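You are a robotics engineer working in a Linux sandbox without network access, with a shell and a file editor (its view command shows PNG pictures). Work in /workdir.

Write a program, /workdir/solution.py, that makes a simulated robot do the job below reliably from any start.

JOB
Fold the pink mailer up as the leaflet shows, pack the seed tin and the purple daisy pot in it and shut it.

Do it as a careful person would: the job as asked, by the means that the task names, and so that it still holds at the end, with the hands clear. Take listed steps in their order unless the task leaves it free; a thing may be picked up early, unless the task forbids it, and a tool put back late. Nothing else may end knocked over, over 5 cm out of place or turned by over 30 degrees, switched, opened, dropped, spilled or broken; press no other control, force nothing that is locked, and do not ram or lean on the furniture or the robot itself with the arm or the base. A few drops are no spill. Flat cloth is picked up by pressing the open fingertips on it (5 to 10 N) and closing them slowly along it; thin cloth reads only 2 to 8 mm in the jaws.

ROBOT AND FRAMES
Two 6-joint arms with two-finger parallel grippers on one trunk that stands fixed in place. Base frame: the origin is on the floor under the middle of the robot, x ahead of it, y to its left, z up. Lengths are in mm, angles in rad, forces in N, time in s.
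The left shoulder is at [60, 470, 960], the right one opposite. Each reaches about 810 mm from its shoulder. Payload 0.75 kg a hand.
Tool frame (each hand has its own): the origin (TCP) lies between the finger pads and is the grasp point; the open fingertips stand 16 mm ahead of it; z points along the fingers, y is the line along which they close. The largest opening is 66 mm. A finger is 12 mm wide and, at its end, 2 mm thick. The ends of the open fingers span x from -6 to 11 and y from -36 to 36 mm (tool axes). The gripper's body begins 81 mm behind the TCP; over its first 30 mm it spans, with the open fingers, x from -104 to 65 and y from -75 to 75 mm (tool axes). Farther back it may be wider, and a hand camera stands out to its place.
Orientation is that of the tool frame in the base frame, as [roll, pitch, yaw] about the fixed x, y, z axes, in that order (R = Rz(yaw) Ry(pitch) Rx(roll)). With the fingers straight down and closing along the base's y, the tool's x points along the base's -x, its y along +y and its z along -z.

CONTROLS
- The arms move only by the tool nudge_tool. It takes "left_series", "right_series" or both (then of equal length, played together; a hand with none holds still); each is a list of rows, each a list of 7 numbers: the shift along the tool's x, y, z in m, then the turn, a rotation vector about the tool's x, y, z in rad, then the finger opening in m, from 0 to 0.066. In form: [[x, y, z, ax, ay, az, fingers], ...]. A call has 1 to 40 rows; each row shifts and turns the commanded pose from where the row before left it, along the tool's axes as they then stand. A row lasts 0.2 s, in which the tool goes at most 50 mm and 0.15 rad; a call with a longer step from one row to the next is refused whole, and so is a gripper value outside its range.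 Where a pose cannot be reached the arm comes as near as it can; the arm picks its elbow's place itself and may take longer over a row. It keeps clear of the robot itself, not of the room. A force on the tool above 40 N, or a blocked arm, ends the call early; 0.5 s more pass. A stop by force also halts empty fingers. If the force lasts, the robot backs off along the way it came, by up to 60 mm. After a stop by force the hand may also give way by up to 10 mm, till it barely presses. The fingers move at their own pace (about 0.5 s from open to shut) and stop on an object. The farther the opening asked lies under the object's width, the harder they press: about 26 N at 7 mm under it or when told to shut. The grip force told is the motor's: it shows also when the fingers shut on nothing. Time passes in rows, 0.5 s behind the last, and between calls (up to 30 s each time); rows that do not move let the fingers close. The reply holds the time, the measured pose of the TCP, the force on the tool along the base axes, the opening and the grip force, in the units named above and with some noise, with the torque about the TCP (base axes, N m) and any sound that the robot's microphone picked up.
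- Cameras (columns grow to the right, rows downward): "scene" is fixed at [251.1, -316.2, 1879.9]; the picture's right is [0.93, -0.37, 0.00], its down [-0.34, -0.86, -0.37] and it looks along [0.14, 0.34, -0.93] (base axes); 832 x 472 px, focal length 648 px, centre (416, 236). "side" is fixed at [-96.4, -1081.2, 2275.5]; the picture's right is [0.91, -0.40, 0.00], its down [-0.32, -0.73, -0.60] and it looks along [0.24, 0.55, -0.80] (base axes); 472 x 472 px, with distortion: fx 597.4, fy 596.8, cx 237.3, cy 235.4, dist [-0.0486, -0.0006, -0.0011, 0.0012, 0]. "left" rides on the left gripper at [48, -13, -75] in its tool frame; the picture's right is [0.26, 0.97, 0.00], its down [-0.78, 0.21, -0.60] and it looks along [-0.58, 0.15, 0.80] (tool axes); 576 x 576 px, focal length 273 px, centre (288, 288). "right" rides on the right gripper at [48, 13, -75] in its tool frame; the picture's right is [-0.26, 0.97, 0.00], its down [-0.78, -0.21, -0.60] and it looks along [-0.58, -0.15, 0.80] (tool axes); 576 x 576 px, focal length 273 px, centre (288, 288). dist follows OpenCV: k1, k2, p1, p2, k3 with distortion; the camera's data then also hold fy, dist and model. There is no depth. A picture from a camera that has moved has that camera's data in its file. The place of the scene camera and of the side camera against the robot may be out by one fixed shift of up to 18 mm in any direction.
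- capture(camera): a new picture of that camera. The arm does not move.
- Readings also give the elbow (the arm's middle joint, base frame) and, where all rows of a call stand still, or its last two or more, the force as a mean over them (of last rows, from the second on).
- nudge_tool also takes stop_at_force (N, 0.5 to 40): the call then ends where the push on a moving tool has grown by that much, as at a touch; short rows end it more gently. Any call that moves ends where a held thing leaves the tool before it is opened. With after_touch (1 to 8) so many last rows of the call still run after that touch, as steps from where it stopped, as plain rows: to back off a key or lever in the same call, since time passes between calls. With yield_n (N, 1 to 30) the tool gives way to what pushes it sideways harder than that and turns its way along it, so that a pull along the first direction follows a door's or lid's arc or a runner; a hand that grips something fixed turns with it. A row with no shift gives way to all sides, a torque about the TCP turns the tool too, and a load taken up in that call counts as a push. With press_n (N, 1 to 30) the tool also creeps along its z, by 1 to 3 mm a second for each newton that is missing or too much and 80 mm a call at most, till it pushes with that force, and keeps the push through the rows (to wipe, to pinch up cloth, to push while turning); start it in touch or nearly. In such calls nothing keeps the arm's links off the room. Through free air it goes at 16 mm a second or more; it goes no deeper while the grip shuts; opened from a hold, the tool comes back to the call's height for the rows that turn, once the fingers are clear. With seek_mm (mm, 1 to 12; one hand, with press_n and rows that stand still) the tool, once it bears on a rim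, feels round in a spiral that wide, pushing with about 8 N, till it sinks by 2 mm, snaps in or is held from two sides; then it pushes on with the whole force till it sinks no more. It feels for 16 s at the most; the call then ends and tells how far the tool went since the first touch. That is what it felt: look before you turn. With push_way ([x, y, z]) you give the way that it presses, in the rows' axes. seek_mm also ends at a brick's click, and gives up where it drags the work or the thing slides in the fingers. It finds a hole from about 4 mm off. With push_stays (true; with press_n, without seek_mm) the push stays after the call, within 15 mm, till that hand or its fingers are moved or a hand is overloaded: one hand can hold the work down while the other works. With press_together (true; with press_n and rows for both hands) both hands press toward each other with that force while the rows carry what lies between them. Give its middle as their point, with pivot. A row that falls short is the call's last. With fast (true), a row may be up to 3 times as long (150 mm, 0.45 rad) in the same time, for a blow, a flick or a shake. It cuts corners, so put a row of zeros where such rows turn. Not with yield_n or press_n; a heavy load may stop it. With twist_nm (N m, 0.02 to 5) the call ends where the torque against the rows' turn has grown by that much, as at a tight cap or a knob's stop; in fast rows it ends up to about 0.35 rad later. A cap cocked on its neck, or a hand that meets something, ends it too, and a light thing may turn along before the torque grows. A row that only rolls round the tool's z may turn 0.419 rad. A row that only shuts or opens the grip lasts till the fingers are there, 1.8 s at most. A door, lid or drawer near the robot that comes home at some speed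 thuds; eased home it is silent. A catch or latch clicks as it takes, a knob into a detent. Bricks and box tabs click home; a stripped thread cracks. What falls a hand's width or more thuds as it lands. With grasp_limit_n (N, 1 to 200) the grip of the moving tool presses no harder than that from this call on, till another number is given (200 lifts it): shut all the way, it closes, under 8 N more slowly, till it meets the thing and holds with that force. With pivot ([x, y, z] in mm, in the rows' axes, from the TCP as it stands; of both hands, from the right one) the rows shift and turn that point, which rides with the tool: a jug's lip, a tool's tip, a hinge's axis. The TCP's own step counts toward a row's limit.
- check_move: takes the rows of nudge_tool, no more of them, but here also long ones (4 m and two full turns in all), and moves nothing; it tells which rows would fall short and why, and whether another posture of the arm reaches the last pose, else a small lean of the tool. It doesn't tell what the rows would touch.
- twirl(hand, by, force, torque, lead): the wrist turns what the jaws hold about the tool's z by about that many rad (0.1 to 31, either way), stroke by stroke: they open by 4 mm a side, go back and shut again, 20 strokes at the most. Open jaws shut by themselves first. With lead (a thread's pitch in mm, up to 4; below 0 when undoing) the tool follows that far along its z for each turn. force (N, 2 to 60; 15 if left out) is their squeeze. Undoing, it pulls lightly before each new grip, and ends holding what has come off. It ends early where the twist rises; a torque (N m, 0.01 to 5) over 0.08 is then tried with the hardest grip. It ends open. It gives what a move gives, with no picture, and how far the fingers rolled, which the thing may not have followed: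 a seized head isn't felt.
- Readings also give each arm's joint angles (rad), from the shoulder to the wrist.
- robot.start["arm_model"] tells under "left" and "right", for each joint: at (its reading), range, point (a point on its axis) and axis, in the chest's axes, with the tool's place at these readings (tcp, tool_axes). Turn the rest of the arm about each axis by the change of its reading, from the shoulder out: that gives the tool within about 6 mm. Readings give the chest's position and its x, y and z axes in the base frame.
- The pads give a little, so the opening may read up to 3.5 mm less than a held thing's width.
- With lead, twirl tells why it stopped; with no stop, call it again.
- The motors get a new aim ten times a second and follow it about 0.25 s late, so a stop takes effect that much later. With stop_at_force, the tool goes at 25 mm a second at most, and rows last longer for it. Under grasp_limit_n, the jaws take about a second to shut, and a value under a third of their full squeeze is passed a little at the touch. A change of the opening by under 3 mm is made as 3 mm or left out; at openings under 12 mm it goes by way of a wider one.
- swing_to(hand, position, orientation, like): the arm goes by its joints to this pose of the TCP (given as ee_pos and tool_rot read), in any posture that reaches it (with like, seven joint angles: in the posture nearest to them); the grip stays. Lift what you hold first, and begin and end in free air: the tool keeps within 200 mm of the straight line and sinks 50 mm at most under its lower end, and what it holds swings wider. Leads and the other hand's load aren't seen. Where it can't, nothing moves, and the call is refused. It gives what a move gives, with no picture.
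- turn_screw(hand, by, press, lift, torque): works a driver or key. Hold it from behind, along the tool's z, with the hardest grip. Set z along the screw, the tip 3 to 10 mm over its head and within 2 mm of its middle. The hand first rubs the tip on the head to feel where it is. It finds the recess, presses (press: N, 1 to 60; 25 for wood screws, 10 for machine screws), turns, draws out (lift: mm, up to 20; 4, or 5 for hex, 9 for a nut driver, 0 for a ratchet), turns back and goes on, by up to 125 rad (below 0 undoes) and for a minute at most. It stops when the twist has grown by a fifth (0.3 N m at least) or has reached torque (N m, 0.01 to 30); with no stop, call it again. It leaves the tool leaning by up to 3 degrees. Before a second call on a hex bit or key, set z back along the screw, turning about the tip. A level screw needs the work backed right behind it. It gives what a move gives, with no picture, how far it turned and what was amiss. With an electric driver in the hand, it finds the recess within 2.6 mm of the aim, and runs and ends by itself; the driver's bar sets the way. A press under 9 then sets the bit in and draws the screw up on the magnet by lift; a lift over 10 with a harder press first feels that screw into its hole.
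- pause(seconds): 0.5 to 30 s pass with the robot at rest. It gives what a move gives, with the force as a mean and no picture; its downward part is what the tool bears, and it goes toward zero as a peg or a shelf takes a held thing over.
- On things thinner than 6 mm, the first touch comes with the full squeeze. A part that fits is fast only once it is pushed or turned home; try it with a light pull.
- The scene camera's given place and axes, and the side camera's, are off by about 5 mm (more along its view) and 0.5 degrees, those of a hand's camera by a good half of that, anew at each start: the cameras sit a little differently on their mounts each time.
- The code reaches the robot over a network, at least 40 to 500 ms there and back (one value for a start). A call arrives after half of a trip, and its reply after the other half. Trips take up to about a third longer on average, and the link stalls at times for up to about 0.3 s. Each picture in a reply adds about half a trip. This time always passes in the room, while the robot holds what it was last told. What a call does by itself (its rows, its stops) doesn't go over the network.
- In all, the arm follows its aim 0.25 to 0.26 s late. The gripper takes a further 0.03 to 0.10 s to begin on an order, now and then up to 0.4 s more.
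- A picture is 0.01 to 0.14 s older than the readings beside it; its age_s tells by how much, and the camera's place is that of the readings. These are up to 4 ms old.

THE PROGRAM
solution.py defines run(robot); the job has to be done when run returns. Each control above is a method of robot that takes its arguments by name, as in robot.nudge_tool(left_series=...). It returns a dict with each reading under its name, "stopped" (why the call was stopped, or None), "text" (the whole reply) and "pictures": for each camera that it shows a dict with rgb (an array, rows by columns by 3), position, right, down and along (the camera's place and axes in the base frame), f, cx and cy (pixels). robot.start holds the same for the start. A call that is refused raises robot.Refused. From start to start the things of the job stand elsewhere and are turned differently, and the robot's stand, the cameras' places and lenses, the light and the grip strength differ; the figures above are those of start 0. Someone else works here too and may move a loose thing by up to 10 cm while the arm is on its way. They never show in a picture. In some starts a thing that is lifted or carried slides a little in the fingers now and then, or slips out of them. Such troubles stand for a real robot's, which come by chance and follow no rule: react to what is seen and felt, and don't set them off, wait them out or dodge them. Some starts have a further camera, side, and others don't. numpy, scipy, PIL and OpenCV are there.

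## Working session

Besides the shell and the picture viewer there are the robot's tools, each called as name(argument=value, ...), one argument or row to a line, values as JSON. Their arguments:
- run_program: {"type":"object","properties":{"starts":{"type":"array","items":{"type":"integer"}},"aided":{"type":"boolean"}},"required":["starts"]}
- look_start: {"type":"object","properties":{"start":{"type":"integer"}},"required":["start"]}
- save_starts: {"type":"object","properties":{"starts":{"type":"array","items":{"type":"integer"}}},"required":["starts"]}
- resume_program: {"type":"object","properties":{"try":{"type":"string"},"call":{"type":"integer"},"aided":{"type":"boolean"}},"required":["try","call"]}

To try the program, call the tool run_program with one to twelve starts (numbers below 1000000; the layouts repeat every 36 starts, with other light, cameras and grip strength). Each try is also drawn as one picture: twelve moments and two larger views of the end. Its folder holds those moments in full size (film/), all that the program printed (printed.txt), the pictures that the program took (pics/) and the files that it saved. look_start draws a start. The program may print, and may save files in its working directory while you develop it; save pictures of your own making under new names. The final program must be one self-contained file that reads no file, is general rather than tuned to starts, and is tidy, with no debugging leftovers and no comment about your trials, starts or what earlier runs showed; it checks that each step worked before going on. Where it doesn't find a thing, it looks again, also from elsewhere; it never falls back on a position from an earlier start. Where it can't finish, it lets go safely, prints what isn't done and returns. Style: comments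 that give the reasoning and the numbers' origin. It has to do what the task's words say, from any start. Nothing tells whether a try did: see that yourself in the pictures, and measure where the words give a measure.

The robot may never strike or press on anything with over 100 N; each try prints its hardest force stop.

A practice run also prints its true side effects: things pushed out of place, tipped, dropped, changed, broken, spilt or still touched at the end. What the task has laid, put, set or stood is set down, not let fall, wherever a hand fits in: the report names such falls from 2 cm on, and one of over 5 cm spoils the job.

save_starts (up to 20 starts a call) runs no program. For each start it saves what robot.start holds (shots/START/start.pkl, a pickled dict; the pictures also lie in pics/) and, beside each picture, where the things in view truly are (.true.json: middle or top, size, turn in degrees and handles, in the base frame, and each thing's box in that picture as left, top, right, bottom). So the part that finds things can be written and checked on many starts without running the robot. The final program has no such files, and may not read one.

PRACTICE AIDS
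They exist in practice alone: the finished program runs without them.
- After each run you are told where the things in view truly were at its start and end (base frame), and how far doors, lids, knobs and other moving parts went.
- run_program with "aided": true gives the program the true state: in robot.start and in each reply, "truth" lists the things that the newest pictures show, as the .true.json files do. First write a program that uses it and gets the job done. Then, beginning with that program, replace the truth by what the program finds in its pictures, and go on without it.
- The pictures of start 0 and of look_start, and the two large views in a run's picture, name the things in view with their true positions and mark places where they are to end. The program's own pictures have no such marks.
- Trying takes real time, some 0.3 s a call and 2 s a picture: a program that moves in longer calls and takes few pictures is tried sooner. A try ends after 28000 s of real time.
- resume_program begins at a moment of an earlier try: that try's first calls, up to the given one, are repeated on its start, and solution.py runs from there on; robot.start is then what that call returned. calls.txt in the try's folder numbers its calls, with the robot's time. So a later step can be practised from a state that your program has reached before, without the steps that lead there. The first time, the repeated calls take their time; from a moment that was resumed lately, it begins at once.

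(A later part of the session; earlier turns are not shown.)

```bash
                raise Trouble(f'the {name} is out of reach')
            self.settle(RIGHT)
            self.things[name] = self.eyes.find_thing(name, place, [RIGHT])
            if np.linalg.norm(self.things[name] - place) < 20:
                break
        point = self.on_table(self.things[name]) + low * UP
        self.move({RIGHT: Goal(point + (height - low + 8) * UP)}, free=True)
        self.settle(RIGHT)
        self.move({RIGHT: Goal(point)}, step=8)
        self.move({RIGHT: Goal(width=20)}, rest=5, grasp_limit_n=12)
        self.check_held(name)
        return then(point, axes)

    def check_held(self, name):
        if not -7 < self.arms.arm[RIGHT].opening - THINGS[name][0] < 3:
            raise Trouble(f'the {name} is not in the jaws')

    def set_down(self, name, point, way_off):
        """Lowers the held thing till it stands, and lets go."""
        self.check_held(name)
        self.settle(RIGHT)
        self.move({RIGHT: Goal(point + 7 * UP)}, step=12)
        self.move({RIGHT: Goal(point - 4 * UP)}, step=3)
        self.check_held(name)
        self.move({RIGHT: Goal(width=self.arms.arm[RIGHT].opening + 8)}, rest=3, grasp_limit_n=200)
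        self.move({RIGHT: Goal(point + way_off)}, step=12)

    def park(self, name):
        """Moves a thing to a free spot beyond the right side wall."""
        self.things[name] = self.eyes.find_thing(name, self.things[name], [])
        other = self.things[TIN if name == POT else POT]
        cost = (np.linalg.norm(MAP - (545, -190), axis=2) + 8 * np.maximum(0, 50 - self.eyes.room)
                + 8 * np.maximum(0, 100 - np.linalg.norm(MAP - other, axis=2)) + 1000 * self.in_the_way(MAP))
        spot = MAP[np.unravel_index(cost.argmin(), cost.shape)]
        end = self.on_table(spot) + THINGS[name][2] * UP
        lift = (48 if np.linalg.norm(self.things[name] - other) + np.linalg.norm(spot - other) < np.linalg.norm(spot - self.things[name]) + 110 else 18) * UP
        home = pointing(15 - self.eyes.state()[2], THINGS[name][3], 180)
        way = self.pick(name, lambda point, axes: [Goal(point + lift), Goal(end + lift, home), Goal(end)])
        self.move({RIGHT: way[:-1]}, free=True)
        self.set_down(name, end, 65 * UP)
        self.things[name] = self.eyes.find_thing(name, spot, [RIGHT])

    def off_place(self, place):
        x, y, heading = self.eyes.state()[:3]
        return np.linalg.norm(vec(x, y) - place) > 11 or abs(heading) > 3.5

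    def slide(self, place):
        """Drags the mailer to a place and squares it, by two fingertips that press on its floor."""
        if self.angles['back'] < 20:
            hand, u = LEFT, np.clip(305 - self.arms.origin[0], -5, 45)
            self.press(hand, 'floor', vec(u, 0, 5), sided_axes(hand, -90, 75), 14)
        else:
            hand = RIGHT
            self.hold_floor(hand, 0, 14)
        tip, R = self.arms.aimed_tip(hand), self.arms.aim(hand)[1]
        square, shift = self.arms.axes.T, self.on_table(place)
        end = shift + square @ tip
        # The card drags on the table with about a third of the press; the arm leads by as much.
        lead = 4.5 * (end - tip) / max(np.linalg.norm(end - tip), 10)
        self.move({hand: [Goal(push=lead - 14 * UP), Goal(end, square @ R), Goal(push=-14 * UP)]}, step=6)
        self.release(hand)
        self.arms.reframe(vec(*place, TABLE), np.eye(3))
        self.look(moved=25)

    # ------------------------------------------------------------ front and back wall

    def prise(self, hand, crease, out, length, angle):
        """Lifts a flap off the table. A fingertip slides along the table into its cut edge and
        presses on it toward the crease; the pad's friction then carries the edge up its arc."""
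        depth = min(15, length * sin(max(angle, 0)))
        axes = pointing(np.degrees(np.arctan2(-out[1], -out[0])), 80, -90)

        def edge(a, force):
            along = cos(a) * out + sin(a) * UP
            return Goal(crease + length * along + depth * axes[:, 2], push=-force * along)

        arc = [edge(angle + a, 8 if depth < 8 else 5) for a in (3, 6, 12, 18, 26, 34, 42, 50, 58, 66, 74) if angle + a < 78]
        start = edge(angle, 0).point
        self.travel(hand, Goal(start + 9 * out + 45 * UP, axes, pad_tip(1), OPEN), [Goal(start), *arc])
        self.move({hand: Goal(start + 9 * out + 6 * UP)}, free=True)
        self.settle(hand)
        if start[2] < 2:
            self.move({hand: [Goal(start + 6 * out), Goal(push=-10 * UP)]}, step=3)
            start[2] = self.arms.tip(hand)[2]
            self.move({hand: [Goal(start + 6 * out, push=-6 * UP), Goal(start, push=-11 * out - 6 * UP)]}, step=3)
        else:
            self.move({hand: [Goal(start + 6 * out), edge(angle, 4)]}, step=3)
        self.move({hand: [*arc, Goal(push=(0, 0, 0)), Goal(arc[-1].point + 47 * out - 8 * UP)]})

    def prise_wing(self):
        """The left lid wing, bent up a little, is the handle by which the back wall is raised."""
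        self.press(RIGHT, 'lid', vec(170, -40, 5), pointing(70, 48), 16, HEEL)
        self.prise(LEFT, vec(182, 72, 0), vec(0, 1, 0), 56.5, self.angles['left wing'])
        self.angles['left wing'] = 30
        self.look('left wing')

    def raise_back(self):
        """Lid and back wall go up together. The wing unbends on the way, which keeps the arm in reach."""
        self.press(RIGHT, 'flat floor', vec(-15, -30, 5), pointing(70, 48), 16, HEEL)

        def at(back, wing=None):
            return wing_grip(LEFT, back, np.interp(back, [30, 90], [0, -3]),
                             np.interp(back, [0, 90], [38, 10]) if wing is None else wing, 15, (178, 110))

        first = at(self.angles['back'], max(self.angles['left wing'], 38 - self.angles['back']))
        first.width = 40
        way = [at(a) for a in [*range(int(self.angles['back']) + 5, 91, 5), 80, 70, 60, 50, 42]]
        self.grip(LEFT, 'lid wing', first, way)
        self.move({LEFT: way})
        self.back_off(LEFT, 55, 34)
        self.release(RIGHT)
        self.angles.update({'back': 40, 'left wing': 24})
        self.look('back', 'left wing')

    def overfold_back(self):
        """A crease springs back to about six tenths of how far it was bent, so the wall has to go
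        to some 145 degrees to stay upright. The left hand takes it as far as the platform
        lets it; then a finger of the right hand presses it on down."""
        self.hold_side(RIGHT)

        def at(back, down=0):
            return wing_grip(LEFT, back, np.interp(back, [44, 90, 160], [0, -7, -10]),
                             np.interp(back, [44, 90, 130], [25, 10, -3]), 32, (185, 110), down=down)

        def finger(back, down=0, off=4):
            return Goal(on_panel('back', {'back': back}, 104, -55, -off), pointing(125, 45, -60), TIP, 0, -down * UP)

        now = self.angles['back']
        first = wing_grip(LEFT, now, self.angles['lid'], self.angles['left wing'], 32, (185, 110), 44)
        way = [at(a, np.interp(a, [44, 70, 128], [0, 4, 6])) for a in np.linspace(now, 130, 18)[1:]]
        self.grip(LEFT, 'lid wing', first, [*way, at(150)])
        self.move({LEFT: way})
        self.angles.update({'back': 128, 'lid': -4, 'left wing': -3})
        self.release(RIGHT)
        self.travel(RIGHT, finger(128, off=35), [finger(128), finger(165)])
        self.move({RIGHT: finger(128, 3)}, step=6)
        self.move({LEFT: [at(136, 5), at(143, 3), at(150, 2)], RIGHT: [finger(138, 6), finger(146, 8), finger(154, 10)]}, step=6)
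        self.back_off(LEFT, 55, 30)
        self.move({RIGHT: finger(162, 13)}, step=6, rest=2)
        self.move({RIGHT: [finger(a, (a - 100) / 10) for a in range(160, 99, -10)] + [finger(88), Goal(finger(88).point + (22, -25, 15))]})
        self.angles.update({'back': 83, 'lid': 0, 'left wing': 8})
        self.look('back', 'lid', 'left wing', moved=20)

    def prise_front(self):
        self.hold_side(RIGHT)
        self.prise(LEFT, vec(-54, -62, 0), vec(-1, 0, 0), 64.2, self.angles['front'])
        self.angles['front'] = 25
        self.look('front')

    def overfold_front(self):
        """A finger under the raised edge stands the wall up and presses it on over the floor.
        It works near the holding hand, so that the push does not turn the mailer."""
        self.hold_side(RIGHT)
        now = self.angles['front']
        depth = min(15, 64.2 * sin(now) - 2)

        def at(a, force=0, off=1.4):
            width, axes = np.interp(a, [90, 120, 150], [66, 30, 3]), pointing(0, np.interp(a, [90, 150], [80, 68]), -90)
            if a < 80:
                point = on_panel('front', {'front': a}, -118.2, -62, -off) + depth * axes[:, 2]
            else:
                point = on_panel('front', {'front': a}, -118.2 + depth, -62, -off)
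            return Goal(point, axes, pad_tip(1, width), width, force * (vec(cos(a), 0, -sin(a)) if a < 90 else -UP))

        first = at(now, 2)
        self.travel(LEFT, Goal(first.point + (-12, 0, 50), first.axes, first.tip, OPEN), [first, at(150)])
        self.move({LEFT: Goal(first.point + (-12, 0, 0))}, free=True)
        self.settle(LEFT)
        self.move({LEFT: [first] + [at(a, 4) for a in np.arange(now + 4, 61, 7)]}, step=5)
        self.move({LEFT: [at(a, force) for a, force in ((70, 3), (79, 2)) if a > now] + [at(a, (a - 90) / 9) for a in range(90, 141, 10)]})
        self.move({LEFT: at(156, 12)}, step=5, rest=2)
        self.move({LEFT: [at(a, (a - 90) / 9) for a in range(140, 89, -10)] + [at(79, 0, 8), Goal((-80, -62, 95))]})
        self.angles['front'] = 74
        self.look('front')

    # ------------------------------------------------------------ ears and side walls

    def squeeze(self, hand, flap, along, reach):
        """Folds a flap that is already well bent flat onto its panel, so that it stays at a right
        angle. One finger swings it round while the other waits behind the panel; then the jaws
        shut on both layers. Returns whether they did: two layers read 4 to 7 mm."""
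        Q, t = panel_poses({**self.angles, flap: 0})[flap]
        crease, inside, axis = Q @ vec(along, PANELS[flap][1][1], 0) + t, Q[:, 2], Q @ vec(*PANELS[flap][2], 0)
        out = np.cross(inside, axis)
        fingers = -cos(26) * out - sin(26) * np.sign(axis[2]) * axis
        pad = 1 if axes_of(fingers, inside)[2, 0] < 0 else -1
        axes = axes_of(fingers, pad * inside)

        def at(a, force=0, off=2.4):
            onward = cos(a) * inside - sin(a) * out
            point = crease + reach * (cos(a) * out + sin(a) * inside) - off * onward
            width = (point - crease) @ inside + np.interp(a, [110, 135], [10, 2.5]) if a >= 90 else reach + 11
            return Goal(point, axes, pad_tip(pad, width), width, force * onward)

        now = min(self.angles[flap], 85)
        first = at(now, off=14)
        way = [at(a, force) for a, force in (*zip(np.linspace(now, 90, 4), (0, 1, 1.5, 1.5)), (105, 1.5), (120, 1), (132, 0), (144, 0), (154, 0))]
        self.travel(hand, Goal(first.point - 35 * fingers, axes, first.tip, first.width), way)
        self.move({hand: first}, free=True)
        self.settle(hand)
        self.move({hand: way})
        self.move({hand: Goal(width=0, tip=TIP)}, rest=3)
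        caught = 3.2 < self.arms.arm[hand].opening < 12
        self.move({hand: [at(a) for a in (150, 135, 120, 100, 90)] + [at(90, off=25)]})
        self.back_off(hand, 35)
        self.angles[flap] = 96
        if caught:
            self.done.add(flap)

    def fold_ear(self, hand, wall):
        """The shut fingertips sweep the ear inward, close to the floor where the wall gives least."""
        self.hold_floor(OTHER[hand])
        ear, end = f'{hand} {wall} ear', 1 if wall == 'back' else -1

        def at(a, off=4):
            return Goal(on_panel(ear, {**self.angles, ear: a}, 66 * end, 122 * SIDE[hand], -off),
                        sided_axes(hand, -90 - end * np.interp(a, [0, 110], [30, -5]), 40), TIP, 0)

        now = self.angles[ear]
        if now < 45:
            first, way = at(now, 22), [at(a) for a in (10, 25, 45, 70, 95, 120) if a > now]
            self.travel(hand, Goal(first.point + sided(hand, 0, 25, 15), first.axes, TIP, 0), way)
            self.move({hand: first}, free=True)
            self.settle(hand)
            self.move({hand: way}, step=6)
            self.move({hand: [at(100), at(80), at(60), at(45), at(45, 14)]})
            self.back_off(hand, 40)
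            self.angles[ear] = 58
        self.squeeze(hand, ear, 84 * end, 24)
        self.look(ear, wall)

    def lean_lid(self):
        """Bends the lid back a little, out of the way of the hands that fold the side walls,
        and brings the back wall upright again."""
        self.hold_front(RIGHT)

        def at(back, lid, wing, width=None):
            return wing_grip(LEFT, back, lid, wing, 20, (165, 100), width)

        way = [at(90, a, -14) for a in (-8, -16, -24, -38)] + [at(88, -24, -3), at(88, -12, -3)]
        self.grip(LEFT, 'lid wing', at(self.angles['back'], self.angles['lid'], self.angles['left wing'], 45), way)
        self.move({LEFT: way})
        self.back_off(LEFT, 55, 45)
        self.angles.update({'back': 84, 'lid': -11, 'left wing': 0})
        self.look('back', 'lid', 'left wing', high=True)

    def fold_side(self, hand):
        """Stands the outer wall up and rolls the inner wall over the ears, down into its slots."""
        holder, s = OTHER[hand], SIDE[hand]
        self.hold_front(holder)
        chain = [f'{hand} {part}' for part in ('outer', 'top', 'inner')]

        def under(a):
            """The shut fingers under the flap's end, which they raise to this angle."""
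            axes, pad = wall_jaws(hand, 38, 0.2)
            slant, depth = max(a, 60), np.interp(a, [60, 88], [34, 50])
            return Goal(sided(hand, SIDE_U, 83.4 + 135.5 * cos(a) - depth * cos(slant) + 3 * sin(slant),
                              1.4 + 135.5 * sin(a) - depth * sin(slant) - 3 * cos(slant)),
                        axes @ yawed(-s * np.radians(np.interp(a, [24, 88], [102, 80]))), pad_tip(pad, 0), 0)

        def on_inner(outer, top, inner, along, dip, off=2.0, width=None, roll=0):
            """One finger on the inner wall; the other, once the jaws open, backs the outer wall."""
            axes, pad = wall_jaws(hand, dip)
            point = on_panel(chain[2], dict(zip(chain, (outer, top, inner))), SIDE_U, (155.1 + along) * s, -off)
            width = (85.3 - s * point[1]) / sin(dip) if width is None else width
            return Goal(point, axes @ yawed(-s * np.radians(roll)), pad_tip(pad, width), width)

        over = [on_inner(*x) for x in ((91, 15, 8, 13, 44, 4.5, 0, 70), (91, 35, 8, 13, 56, 4.5, 0, 45),
                                       (91, 55, 8, 13, 68, 3.5, 0, 20), (91, 70, 8, 14, 74, 3, 28), (91, 82, 10, 16, 76, 2.4))]
        down = [on_inner(*x) for x in ((91, 80, 30, 21, 82, 2.4), (91, 80, 50, 30, 88), (90, 84, 62, 42, 90), (90, 86, 68, 54, 90))]
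        home = [on_inner(90, top, inner, 54, 90, 1.4) for top, inner in ((84, 78), (76, 91), (68, 105), (64, 115))]
        outer, top, inner = (self.angles[name] for name in chain)
        if top + inner > 40:
            way = [on_inner(a, top, inner + 3, 22, 70, 5, 45) for a in np.linspace(outer, 91, 4)] + over[-1:]
            self.travel(hand, on_inner(outer, top, inner, 22, 70, 30, 45), way + down + home)
            self.settle(hand)
            self.move({hand: way}, step=8)
        else:
            way = [under(a) for a in (24, 30, 36, 44, 52, 60, 68, 76, 82, 88)]
            self.travel(hand, Goal(sided(hand, SIDE_U, 240, 35), way[0].axes, way[0].tip, 0), way + over + down + home)
            self.move({hand: Goal(sided(hand, SIDE_U, 232, 9))}, free=True)
            self.settle(hand)
            # The holding hand tips the mailer about its far edge, which lifts the flap off the table.
            grip, axes = self.arms.aimed_tip(holder), self.arms.aim(holder)[1]
            edge, tipped = sided(holder, 0, 83.4, 0), turn((s * np.radians(10), 0, 0))
            self.move({holder: Goal(edge + tipped @ (grip - edge), tipped @ axes, push=(0, 0, 0))}, step=6)
            self.move({hand: [Goal(sided(hand, SIDE_U, 203, 9)), way[0]]}, step=8)
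            self.move({holder: [Goal(grip, axes), Goal(push=-14 * UP)], hand: way[1:3]}, step=6)
            self.angles.update(zip(chain, (27, 10, 9)))
            self.eyes.look([holder], chain, 6)
            self.move({hand: way[3:]})
            self.move({hand: over}, step=6)
        self.move({hand: down}, step=6)
        self.move({hand: home}, step=3)
        # Lightly pinched, the inner wall is drawn down to its slots; a press on the ridge clicks it in.
        self.move({hand: Goal(width=0, tip=TIP)}, rest=5, grasp_limit_n=6)
        layered = 7 < self.arms.arm[hand].opening < 12
        self.move({hand: Goal(self.arms.aimed_tip(hand) - 6 * UP)}, step=2)
        self.move({hand: Goal(width=24)}, rest=3, grasp_limit_n=200)
        self.back_off(hand, 80)
        self.angles.update(zip(chain, (90, 82, 98)))
        if layered:
            self.move({hand: Goal(sided(hand, 4, 79.5, 85), None, TIP, 5)}, rest=2)
            self.move({hand: [Goal(sided(hand, 4, 79.5, 69)), Goal(push=-14 * UP)]}, step=3, rest=2)
            self.move({hand: [Goal(push=(0, 0, 0)), Goal(sided(hand, 0, 85, 110))]})
            self.angles.update({f'{hand} front ear': 90, f'{hand} back ear': 90})
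        self.look(*chain, 'back')

    def side_stands(self, hand):
        return self.angles[hand + ' outer'] > 82 and self.angles[hand + ' top'] + self.angles[hand + ' inner'] > 165

    # ------------------------------------------------------------ packing and shutting

    def pack(self, name):
        """The thing is carried round the lid's wing and in over the side wall."""
        _, _, low, dip, heading, place = THINGS[name]
        if any(self.holding.values()):
            for hand in SIDE:
                self.release(hand)
            self.look(moved=8)
        self.things[name] = self.eyes.find_thing(name, self.things[name], [])
        end, axes = vec(*place, CARD + low), pointing(heading, dip, 180)
        way = self.pick(name, lambda point, _: [
            Goal(point + 46 * UP), Goal((point[0], min(point[1], -235), 46 + low)), Goal((-30, -225, 46 + low), axes),
            Goal((-30, -190, 80 + low)), Goal((-30, end[1], 80 + low)), Goal(end + (-8, 0, 76)), Goal(end)])
        self.move({RIGHT: way[:-1]}, free=True)
        self.set_down(name, end, vec(-12, 0, 95))
        del self.things[name]
        self.look()

    def bend_tuck(self):
        self.hold_ridge(RIGHT)

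        def at(tuck, lid=-6, width=None):
            Q, t = panel_poses({'back': 90, 'lid': lid, 'tuck': tuck})['tuck']
            return Goal(Q @ vec(262, 57, 0) + t, Q @ pointing(-112, 0, -90), PAD, width)

        now = self.angles['tuck']
        way = [at(a) for a in (*np.arange(now, 130, 15), 138, 120, 105, 90, 75)]
        self.grip(LEFT, 'tuck flap', at(now, self.angles['lid'] + self.angles['back'] - 90, 50), way, 45)
        self.move({LEFT: way})
        self.back_off(LEFT, 55, 36)
        self.angles.update({'tuck': 68, 'lid': -7})
        self.look('tuck', 'lid', high=True)

    def fold_wing(self, hand):
        """The lid gives way to a push, so the wing is first rolled round in loose jaws."""
        self.hold_ridge(OTHER[hand])
        wing = hand + ' wing'

        def at(a, width=None, back=0):
            Q, t = panel_poses({**self.angles, wing: a})[wing]
            fingers = Q @ sided(hand, -sin(14), -cos(14), 0)
            axes = min((axes_of(fingers, k * Q[:, 2]) for k in (1, -1)), key=lambda R: R[2, 0])
            return Goal(Q @ sided(hand, 172, 92, 0) + t - back * fingers, axes, TIP, width)

        now = self.angles[wing]
        if now < 40:
            way = [at(a) for a in (*np.linspace(now, 106, 9), 93, 80, 66, 53)]
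            self.travel(hand, at(now, 40, 60), way)
            self.move({hand: at(now, 40)}, free=True)
            self.move({hand: Goal(width=6)}, rest=2)
            self.move({hand: way})
            self.back_off(hand, 55, 30)
            self.angles[wing] = 45
        self.squeeze(hand, wing, 155, 33)
        self.look(wing, 'lid', high=True)

    def shut_lid(self, hand=RIGHT):
        """The open jaws straddle the corner of lid and tuck. They hold the tuck bent in so far
        that it passes inside the front wall, which takes 108 degrees, and carry the lid down."""
        self.hold_ridge(OTHER[hand])
        s = SIDE[hand]

        def straddle(lid, tuck, along, dip, gap=0, force=0):
            ahead, across = vec(cos(dip), 0, -sin(dip)), vec(sin(dip), 0, cos(dip))
            axes, pad = axes_of(cos(28) * ahead - vec(0, s * sin(28), 0), across), -1
            if axes[1, 0] * s < 0:
                axes, pad = axes @ yawed(np.pi), 1
            angles = {'back': 90, 'lid': lid, 'tuck': tuck}
            point = on_panel('tuck', angles, 223.7 + along, 24 * s, -3)
            top = np.array([on_panel('lid', angles, u, 0, -2.5) for u in range(225, 170, -2)]) - point
            width = min(OPEN, (top[top @ ahead <= max(0, top[0] @ ahead)] @ across).max() + gap)
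            return Goal(point, axes, pad_tip(pad, width), width, -force * vec(cos(lid), 0, sin(lid)))

        now, tuck = self.angles['lid'] + self.angles['back'] - 90, self.angles['tuck']
        way = [straddle(*x) for x in ((now, tuck, 30, 80, 14), (now + 2, 100, 30, 80, 14), (now + 4, 126, 30, 80, 10))]
        way += [straddle(lid, np.interp(lid, [57, 72], [132, 118]), np.interp(lid, [10, 57, 72], [28, 22, 16]), np.interp(lid, [10, 72], [80, 64]), 0, 1.5)
                for lid in (10, 22, 34, 46, 57, 65, 72) if lid > now + 4]
        last = way[-1]
        press = [Goal(on_panel('lid', {'back': 90, 'lid': lid}, 203, 24 * s, -3), last.axes, pad_tip(-np.sign(last.tip[1]), 52), 52, -force * UP)
                 for lid, force in ((72, 1), (80, 2), (86, 3), (90, 4), (90, 10))]
        self.travel(hand, Goal(way[0].point + 30 * UP, way[0].axes, way[0].tip, way[0].width), way + press)
        self.settle(hand)
        self.move({hand: way}, step=8)
        self.move({hand: press}, step=5, rest=2)
        self.move({hand: [Goal(push=(0, 0, 0)), Goal(press[-1].point + 60 * UP)]})
        self.angles.update({'lid': 90, 'tuck': 89})
        self.release(OTHER[hand])
        self.look('lid', 'tuck')

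    # ------------------------------------------------------------ all of it

    def plan(self):
        """Each part of the job in the leaflet's order: its name, the test that it is done, and the step that does it."""
        angles, done = self.angles, self.done
        yield 'find the mailer', lambda: 'survey' in done, self.survey
        for name in THINGS:
            yield f'find the {name}', lambda: name in self.things, lambda: self.things.update({name: self.eyes.find_thing(name, None, list(SIDE))})
        for name in sorted(THINGS, key=lambda name: -self.things[name][0]):
            yield f'move the {name} aside', lambda: not self.in_the_way(self.things[name]), self.park, name
        yield 'draw the blank into reach', lambda: not self.off_place(FLAT_PLACE), self.slide, FLAT_PLACE
        yield 'prise up a lid wing', lambda: angles['left wing'] > 24, self.prise_wing
        yield 'raise the back wall', lambda: angles['back'] > 30, self.raise_back
        yield 'slide the mailer out', lambda: not self.off_place(WORK_PLACE), self.slide, WORK_PLACE
        yield 'fold the back wall', lambda: angles['back'] > 74, self.overfold_back
        yield 'square the mailer', lambda: not self.off_place(WORK_PLACE), self.slide, WORK_PLACE
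        yield 'prise up the front wall', lambda: angles['front'] > 14, self.prise_front
        yield 'fold the front wall', lambda: angles['front'] > 64, self.overfold_front
        for hand in SIDE:
            for wall in ('back', 'front'):
                ear = f'{hand} {wall} ear'
                yield f'fold the {ear}', lambda: ear in done and angles[ear] > 80, self.fold_ear, hand, wall
        yield 'lean the lid back', lambda: angles['lid'] + angles['back'] < 86 and angles['back'] > 79, self.lean_lid
        for hand in SIDE:
            yield f'fold the {hand} side wall', lambda: self.side_stands(hand), self.fold_side, hand
        for name in THINGS:
            yield f'pack the {name}', lambda: name not in self.things, self.pack, name
        yield 'bend the tuck flap', lambda: angles['tuck'] > 55, self.bend_tuck
        for hand in SIDE:
            yield f'fold the {hand} lid wing', lambda: angles[hand + ' wing'] > 84, self.fold_wing, hand
        yield 'shut the lid', lambda: angles['lid'] + angles['back'] > 172, self.shut_lid


def run(robot):
    job = Job(robot)
    try:
        for part in job.plan():
            job.until(*part)
    except Unfinished as what:
        print(f'Not done: could not {what}, nor do what comes after it.')
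        try:
            job.recover()
        except Trouble as trouble:
            print(f'The hands may not be clear: {trouble}')
    else:
        print('The mailer is folded, packed and shut.')
E
python3 - <<'E'
s=open('/workdir/src/3_arm.py').read()
s=s.replace('''        self.tip = TIP
        self.read(reading)''','''        self.tip = TIP
        self.sure = False               # whether the commanded pose is known exactly
        self.read(reading)''')
s=s.replace('''    def miss(self, hand):
        """How far the working point of the hand is from where it is meant to be."""
        p, R = self.aim(hand)
        return self.tip(hand) - p - R @ self.arm[hand].tip
''','''    def aimed_tip(self, hand):
        p, R = self.aim(hand)
        return p + R @ self.arm[hand].tip

    def miss(self, hand):
        """How far the working point of the hand is from where it is meant to be."""
        return self.tip(hand) - self.aimed_tip(hand)

    def gap(self, hand, tip, axes):
        """How far the hand would be from all obstacles with its fingertips at this pose."""
        p, R = self.to_base(tip - axes @ TIP, axes)
        things = self.obstacles()
        return (cdist(HAND_BALLS[:, :3] @ R.T + p, things[:, :3]) - things[:, 3] - HAND_BALLS[:, 3:]).min()

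    def clearance(self, hand):
        p, R = self.pose(hand)
        return min(self.gap(hand, p + R @ TIP, R), (p + R @ TIP)[2] - 20)
''')
a=s.index('    def swing(self, hand, p, R):'); b=s.index('    def stations(')
s=s[:a]+'''    def resync(self, hand):
        """Rows are steps from the commanded pose, which a stop resets to a pose that is only
        roughly known. Commanding the present pose outright makes it known again."""
        arm = self.arm[hand]
        if not arm.sure:
            p, R = arm.commanded
            try:
                self.take(self.robot.swing_to(hand=hand, position=p.tolist(), like=np.insert(arm.q, 2, 0).tolist(),
                                              orientation=Rotation.from_matrix(R).as_euler('xyz').tolist()))
                arm.sure = True
            except self.robot.Refused:
                pass

'''+s[b:]
s=s.replace('''        for h in tracks if free is True else free or ():
            self.arm[h].learn(before[h])''','''        for h in tracks:
            if free and self.arm[h].sure:
                self.arm[h].learn(before[h])''')
s=s.replace('''                for arm in self.arm.values():
                    arm.commanded = arm.measured
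            else:
                for arm in self.arm.values():
                    arm.start_from(arm.measured)
''','''                for h, arm in self.arm.items():
                    arm.commanded, arm.sure = todo[0][h][:2], False
                    self.resync(h)
                    if not arm.sure:
                        arm.commanded = arm.measured
            else:
                for arm in self.arm.values():
                    arm.start_from(arm.measured)
                    arm.sure = False
''')
s=s.replace('''                       (np.maximum(X[:, 0] - PLATFORM[0], X[:, 2] - PLATFORM[1]) - radius).min(),
''','''                       (np.maximum(X[:, 0] - PLATFORM[0], X[:, 2] - PLATFORM[1]) - radius).min(),
                       (LEAFLET + 0.2 * (X[:, 2] - TABLE) - X[:, 0] - radius).min(),
''').replace('vec(20, 10, 25, 20)','vec(20, 10, 10, 25, 20)')
s=s.replace('''

def arm_balls''','''
LEAFLET = 590.0                 # the leaflet stands beyond this x and leans away


def arm_balls''',1).replace('''below this z

LEAFLET''','''below this z
LEAFLET''')
open('/workdir/src/3_arm.py','w').write(s)
s=open('/workdir/src/5_job.py').read()
s=s.replace("arms.resync(hand, always=True)","arms.resync(hand)")
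open('/workdir/src/5_job.py','w').write(s)
E
cat >> src/4_see.py <<'E'

    def find_blank(self):
        """The scene camera alone places the blank better than the hands' do before their calibration."""
        flat = np.zeros(3 + len(CREASES))
        for cameras in (['scene'], list(SIDE)):
            views = [self.view(camera) for camera in cameras]
            state, share = search(views, flat)
            if share > 0.55:
                self.believe(state)
                self.overview = views[0]
                return True
        return False

    def finish_survey(self):
        """Sets the scene camera by the blank and maps how much bare table there is round each cell."""
        if min(sum(sighting[0] == hand for sighting in self.sightings) for hand in SIDE) < 3:
            raise Trouble('the hands had too few good views of the blank')
        self.scene, state = None, self.state()
        scene = self.view('scene')
        scene.slack = (0.01, 12)
        before, after = (search([view], state)[0] for view in (self.overview, scene))
        if np.linalg.norm((after - before)[:3]) > 9:
            raise Trouble('the blank has been moved')
        fit([scene], state, 0 * state, (20, 14, 10, 6, 4, 3, 2, 2))
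        self.scene = (scene.axes, scene.place)
        self.overview.axes, self.overview.place = self.scene
        views = [scene]
        for _, _, _, (place, axes), view in self.sightings:
            view.place, view.axes = self.arms.to_base(place, axes)
            views.append(view)
        self.table = np.max([from_above(view, view.table) for view in views], 0) > 0.5
        self.room = CELL * cv2.distanceTransform(cv2.morphologyEx(self.table.astype(np.uint8), cv2.MORPH_CLOSE, np.ones((3, 3))), cv2.DIST_L2, 5)
        self.views = views
E
cat > src/dev.py <<'E'


# ================= development wrapper =================
import pickle, builtins, os, sys, time, traceback, copy
np.set_printoptions(precision=1, suppress=True, linewidth=220)
AIDED_LOOK = True; AIDED_THINGS = True; SAVE = True; RESUME = None; STOP_AFTER = None; CHUNK = 0
_out = open('out.txt', 'w'); _sum = open('sum.txt', 'w')
def log(*a): builtins.print(*a, file=_out, flush=True)
def print(*a): log('#', *a); builtins.print(*a, file=_sum, flush=True)
TN = {'front wall': 'front', 'back wall': 'back', 'lid': 'lid', 'tuck flap': 'tuck'}
for _s in SIDE:
    TN.update({_s + ' outer wall': _s + ' outer', _s + ' wall top': _s + ' top', _s + ' inner wall': _s + ' inner',
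               _s + ' front ear': _s + ' front ear', _s + ' back ear': _s + ' back ear', _s + ' lid wing': _s + ' wing'})
def short(k): return ''.join(w[0] for w in k.split()).upper() if ' ' in k else k
class Spy:
    def __init__(s, robot):
        s.robot = robot; s.start = robot.start; s.Refused = robot.Refused; s.n = 0; s.ang = dict.fromkeys(CREASES, 0.0); s.things = {}; s.trace = []; s.pose = None; s.stale = []; s.job = None; s.what = ''; s.note(robot.start)
    def note(s, r):
        T = r.get('truth')
        if not T: return
        P = {'front wall': (-54, 0), 'back wall': (54, 0), 'left outer wall': (0, 83.4), 'right outer wall': (0, -83.4)}; a = []; b = []; yaw = s.pose[2] if s.pose is not None else 0
        for t in T:
            k = t['name'].replace('pink mailer ', ''); s.things[k] = t
            if k in TN: s.ang[TN[k]] = t['now']
            if k == 'pink mailer': a.append((0, 0)); b.append(t['centre'][:2]); yaw = t['yaw'] + 90
            if k in P: a.append(P[k]); b.append(t['pivot'][:2])
        if a:
            a = np.array(a, float); b = np.array(b); da = a - a.mean(0); db = b - b.mean(0)
            ang = np.arctan2((da[:, 0] * db[:, 1] - da[:, 1] * db[:, 0]).sum(), (da * db).sum()) if len(a) > 2 else np.radians(yaw)
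            s.pose = vec(*(b.mean(0) - yawed(ang)[:2, :2] @ a.mean(0)), np.degrees(ang))
        seen = {TN[t['name'][12:]]: t for t in T if t['name'][12:] in TN}; s.stale = [k for k in s.ang if k not in seen]
        for wall, kids in (('back', ('lid', 'left back ear', 'right back ear')), ('front', ('left front ear', 'right front ear')), ('left outer', ('left top',)), ('right outer', ('right top',))):
            for k in kids:
                if wall in s.stale and k in seen and s.pose is not None:
                    Rb = yawed(np.radians(s.pose[2])); X = Rb.T @ (vec(*seen[k]['pivot']) - vec(*s.pose[:2], 741.4))
                    out = np.cross(vec(0, 0, 1), vec(*PANELS[wall][2], 0)); a = np.degrees(np.arctan2(X[2], (X - vec(*PANELS[wall][1], 0)) @ out))
                    if 'ear' in k:
                        ax = Rb.T @ vec(*seen[k]['axis']); ax = ax * np.sign(ax[2] if abs(ax[2]) > .1 else (ax @ out) * (X - vec(*PANELS[wall][1], 0)) @ out); a = np.degrees(np.arctan2(ax[2], ax @ out))
                    s.ang[wall] = a; s.stale.remove(wall)
    def state(s): return None if s.pose is None else vec(*s.pose, *s.ang.values())
    def __getattr__(s, name):
        def f(**k):
            r = getattr(s.robot, name)(**k); s.n += 1; s.note(r)
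            for l in r.get('text', '').split('\n'):
                if any(w in l for w in ('short', 'sound', 'heard', 'left the tool', 'stopped')): print('   >>', s.n, l[:160])
            return r
        return f
    def show(s, tag, hands):
        A = s.job.arms; o = f'{s.n} {tag}'
        for h in hands:
            a = A.arm[h]; o += f" |{h[0]} {np.round(A.tip(h)).astype(int)} e{np.round(A.miss(h)).astype(int)} F{np.round(A.axes.T @ a.force).astype(int)}" + (f' w{a.opening:.1f}' if .5 < a.opening < 65 else '')
        box = None
        if s.pose is not None:
            box = (vec(*s.pose[:2], 741.4), s.pose[2], s.things.get('pink mailer', {}).get('tilt', 0)); d = A.axes.T @ (box[0] - A.origin); y = box[1] - s.job.eyes.state()[2]
            if max(abs(d[:2]).max(), abs(y) * 1.5, box[2]) > 1.5: o += f' box({d[0]:.0f},{d[1]:.0f},{y:.0f},t{box[2]})'
        ang = s.ang if s.pose is not None else s.job.angles
        if not hasattr(s.job, 'shown'): s.job.shown = dict.fromkeys(CREASES, 0)
        ch = {k: round(v) for k, v in ang.items() if abs(v - s.job.shown[k]) >= 1.5}; s.job.shown.update(ch)
        log(re.sub(r'\[ +', '[', re.sub(' +', ' ', o)), *[f'{short(k)}={v}' for k, v in ch.items()])
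        s.trace.append(dict(n=s.n, tag=tag, ang=dict(ang), box=box, frame=(A.axes, A.origin), hands={h: (*A.pose(h), A.arm[h].opening) for h in SIDE}, q={h: A.arm[h].aim for h in SIDE}))
S = None
_play = Arms.play
def play(self, tracks, free=False, rest=0, **k):
    f = sys._getframe(1); names = []
    while f and f.f_code.co_name != 'until': names.append(f.f_code.co_name); f = f.f_back
    tag = '.'.join([n for n in names if n not in ('move', '<lambda>', 'play')][:2][::-1])
    n = len(next(iter(tracks.values())))
    try:
        if CHUNK and not free and n > CHUNK:
            for i in range(0, n, CHUNK):
                r = _play(self, {h: t[i:i + CHUNK] for h, t in tracks.items()}, free, rest * (i + CHUNK >= n), **k)
                if i + CHUNK < n: S.show(tag + '~', tracks)
            return r
        return _play(self, tracks, free, rest, **k)
    finally:
        if not (tag.endswith('settle') or tag.startswith('stand_by')): S.show(tag, tracks)
Arms.play = play
_shoot = Eyes.shoot
def shoot(self, camera):
    p = _shoot(self, camera); S.shots[camera] = p; return p
Eyes.shoot = shoot
def dump(kind, eyes, views, **more):
    if SAVE:
        pics = {c: dict(f=S.shots[c]['f'], cx=S.shots[c]['cx'], cy=S.shots[c]['cy'], png=cv2.imencode('.png', np.asarray(S.shots[c]['rgb']))[1], axes=v[0], place=v[1], slack=v[2]) for c, v in views.items()}
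        pickle.dump(dict(kind=kind, what=S.what, n=S.n, pics=pics, truth=S.state(), stale=S.stale, things={k: S.things[k] for k in THINGS if k in S.things},
                         hands={h: (*a.pose(), a.opening, a.q + a.offset) for h, a in eyes.arms.arm.items()}, **more), open(f'look{S.n:04d}.pkl', 'wb'))
_view = Eyes.view
def view(self, camera):
    v = _view(self, camera); S.views[camera] = (v.axes, v.place, v.slack); return v
Eyes.view = view
_look = getattr(Eyes, 'look', None)
def look(self, hands, unsure, moved):
    before = self.state(); S.views = {}; t0 = time.process_time()
    try:
        if AIDED_LOOK:
            for c in ['scene', *SIDE]: self.view(c)
            t = S.state()
            if t is not None: self.believe(t)
        else: _look(self, hands, unsure, moved)
    finally:
        dump('look', self, S.views, before=before, after=self.state(), free=hands, unsure=unsure, moved=moved)
        t, e = S.state(), self.state()
        o = f'{S.n} LOOK {e[:3]} ' + ' '.join(f'{short(k)}={self.angles[k]:.0f}' for k in (unsure if len(unsure) < 8 else CREASES))
        if t is not None and not AIDED_LOOK:
            o += f' | err {(e - t)[:3]} ' + ' '.join(f'{short(k)}{d:+.0f}' + '?' * (k in S.stale) for k, d in zip(CREASES, (e - t)[3:]) if abs(d) > 2.5) + f' {time.process_time() - t0:.1f}s'
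        log(o)
Eyes.look = look
_thing = getattr(Eyes, 'find_thing', None)
def find_thing(self, name, near, hands, *a):
    S.views = {}; p = None
    try:
        if AIDED_THINGS:
            for c in ['scene', *hands]: self.view(c)
            p = vec(*S.things[name]['centre'][:2]) if S.pose is not None or near is None else near
        else: p = _thing(self, name, near, hands, *a)
    finally:
        dump('thing', self, S.views, name=name, near=near, after=self.state()); log(S.n, 'THING', name, p, S.things.get(name, {}).get('centre'))
    return p
Eyes.find_thing = find_thing
def run(robot):
    global S
    S = Spy(robot); S.shots = {}; S.views = {}; job = S.job = Job(S); skip = None
    if RESUME:
        d = pickle.load(open('/workdir/runs/' + RESUME + '.pkl', 'rb')); S.n = d['n']; skip = d['what']
        for h in SIDE: job.arms.arm[h].__dict__.update(d['arm'][h])
        job.arms.reframe(*d['frame']); job.angles.update(d['eyes'].pop('angles')); job.eyes.__dict__.update(d['eyes']); job.holding.update(d['holding']); job.things.update(d['things']); job.done.update(d['done'])
        S.ang.update({k: d['ang'][k] for k in S.stale}); S.things = {**d['sthings'], **S.things}
    try:
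        for i, part in enumerate(job.plan()):
            if skip:
                if part[0] == skip: skip = None
                continue
            S.what = part[0]; log('--', part[0]); t0 = time.process_time(); job.until(*part)
            t = S.state() if S.state() is not None else job.eyes.state()
            print(f'c{S.n}', part[0], *([np.round(t[:3]).astype(int)] + [f'{short(k)}={a:.0f}' for k, a in zip(CREASES, t[3:]) if abs(a - getattr(job, 'told', {}).get(k, 0)) > 3])); job.told = dict(zip(CREASES, t[3:]))
            if part[0] == 'find the mailer' and hasattr(job.eyes, 'views'):
                print('   cal', *[np.degrees(a.offset) for a in job.arms.arm.values()], len(job.eyes.sightings), 'err', (job.eyes.state() - t)[:3])
                if SAVE: pickle.dump(dict(table=job.eyes.table, room=job.eyes.room), open('map.pkl', 'wb'))
            pickle.dump(dict(n=S.n, what=part[0], arm={h: a.__dict__ for h, a in job.arms.arm.items()}, frame=(job.arms.origin, job.arms.axes), holding=job.holding, things=job.things, done=job.done, ang=S.ang, sthings=S.things,
                             eyes={k: v for k, v in job.eyes.__dict__.items() if k not in ('robot', 'arms', 'views', 'overview', 'sightings')}), open(f'c{S.n}.pkl', 'wb'))
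            if part[0] == STOP_AFTER: break
        else: print('ALL DONE')
    except Unfinished as what:
        print('NOT DONE', what)
    except Exception:
        print('CRASH', traceback.format_exc()[-900:])
    pickle.dump(S.trace, open('trace.pkl', 'wb'))
E
cat > src/mk.sh <<'E'
# sh src/mk.sh 'python settings'  -> dev solution ; sh src/mk.sh final -> clean solution
cd /workdir; cat src/1_kin.py src/2_model.py src/3_arm.py src/4_see.py src/5_job.py > solution.py
if [ "$1" != final ]; then cat src/dev.py >> solution.py; [ -f src/exp.py ] && cat src/exp.py >> solution.py; printf '%s\n' "$1" >> solution.py; fi
python3 -m py_compile solution.py
E
cat > src/fake.py <<'E'
"""dry run: checks reach and paths only"""
import pickle,sys,os,json,glob
os.makedirs('/workdir/tmp/dry',exist_ok=True); os.chdir('/workdir/tmp/dry'); exec(open('/workdir/solution.py').read())
SAVE=False; RESUME=None; AIDED_LOOK=AIDED_THINGS=True; N=int(sys.argv[1])
class Fake:
    class Refused(Exception): pass
    def __init__(s,n):
        s.start=pickle.load(open(f'/workdir/shots/{n}/start.pkl','rb')); s.start['truth']=[t for f in glob.glob(f'/workdir/shots/{n}/pics/*.true.json') for t in json.load(open(f))['things'] if 'mailer' not in t['name']]
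        s.r=dict(s.start); del s.r['truth']; s.r['text']=''; s.r['stopped']=None; s.n=0; s.rows=0
    def put(s,h,w):
        a=S.job.arms.arm[h]; q=a.aim-a.offset; p,R=forward(h,q); f=sys._getframe(); names=[]
        while f: names.append(f.f_code.co_name); f=f.f_back
        if w<1: w=2. if 'pinch' in names else 5. if 'squeeze' in names else 9. if 'fold_side' in names else w
        if w==20 and ('park' in names or 'pack' in names): w=49. if 'tin' in S.what else 40.
        s.r.update({h+'_ee_pos':p,h+'_tool_rot':Rotation.from_matrix(R).as_euler('xyz'),h+'_joint angles':np.insert(q,2,0),h+'_width':w})
    def swing_to(s,**k): return dict(s.r)
    def nudge_tool(s,**k):
        s.n+=1; s.rows+=max(len(k.get(h+'_series',[])) for h in SIDE)
        for h in SIDE:
            for r in k.get(h+'_series',[]): assert np.linalg.norm(r[:3])<=.05 and np.linalg.norm(r[3:6])<=.15 and 0<=r[6]<=.0660001,r
            if h+'_series' in k: s.put(h,r[6]*1000)
        return dict(s.r)
    def capture(s,camera): return dict(s.r,pictures=s.start['pictures'])
    def pause(s,**k): return dict(s.r)
Eyes.view=lambda s,c:None; Eyes.sight=lambda s,h:log('sight',h)
def find_blank(s):
    c0,a=pickle.load(open('/workdir/tmp/poses.pkl','rb'))[N]; s.believe(np.r_[c0,np.degrees(a),np.zeros(len(CREASES))]); return True
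Eyes.find_blank=find_blank
def finish(s): s.room=np.minimum(MAP[...,1]+260,690-MAP[...,0]).clip(0)
Eyes.finish_survey=finish
_row=Arm.command_for
def row(s,q,*a):
    if abs(q-s.aim).max()>.3: print('JUMP',s.hand,S.n,s.aim,q)
    return _row(s,q,*a)
Arm.command_for=row; Arm.learn=lambda *a:None
V={'__name__':'v'}; exec(open('/workdir/dev/viz.py').read(),V); _play2=Arms.play
def play2(s,tracks,free=False,*a,**k):
    hit={}
    for h in (tracks if len(sys.argv)>2 else ()):
        for q,w,_ in tracks[h][::2]:
            hands={o:(*s.aim(o),s.arm[o].width) for o in SIDE}; hands[h]=(*s.from_base(*forward(h,q)),w)
            for c in V['contacts'](dict(ang=S.job.angles,hands=hands,frame=(s.axes,s.origin)),1):
                n,d=c.rsplit(' ',1)
                if (free and n[0]==h[0] and 'floor' not in n) or '-r.' in n or 'platform' in n or 'table' in n: hit[n]=min(hit.get(n,99),int(d))
    hit={k:v for k,v in hit.items() if v<8}
    if hit: print('PATH',S.n+1,hit)
    return _play2(s,tracks,free,*a,**k)
Arms.play=play2
f=Fake(N); run(f); builtins.print(N,'dry',f.n,round(f.rows*.2+f.n*.7),[l.strip()[:170] for l in open('sum.txt') if not l.startswith('c') and not l.startswith('PATH')][:4])
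E
sh src/mk.sh ''; time python3 src/fake.py 21 p; cat tmp/dry/sum.txt | cut -c1-220
```

```text
21 dry 28 103 ['trying again to move the seed tin aside: the seed tin is out of reach', 'trying again to move the seed tin aside: the seed tin is out of reach', 'trying again to move the seed tin aside: the seed tin is out of reach', 'trying again to move the seed tin aside: the seed tin is out of reach']
c19 find the mailer [344  71   1]
c19 find the seed tin [344  71   1]
c19 find the purple daisy pot [344  71   1]
c28 move the purple daisy pot aside [344  71   1]
trying again to move the seed tin aside: the seed tin is out of reach
trying again to move the seed tin aside: the seed tin is out of reach
trying again to move the seed tin aside: the seed tin is out of reach
trying again to move the seed tin aside: the seed tin is out of reach
NOT DONE move the seed tin aside
real	0m8.806s
user	0m8.091s
sys	0m0.761s
```

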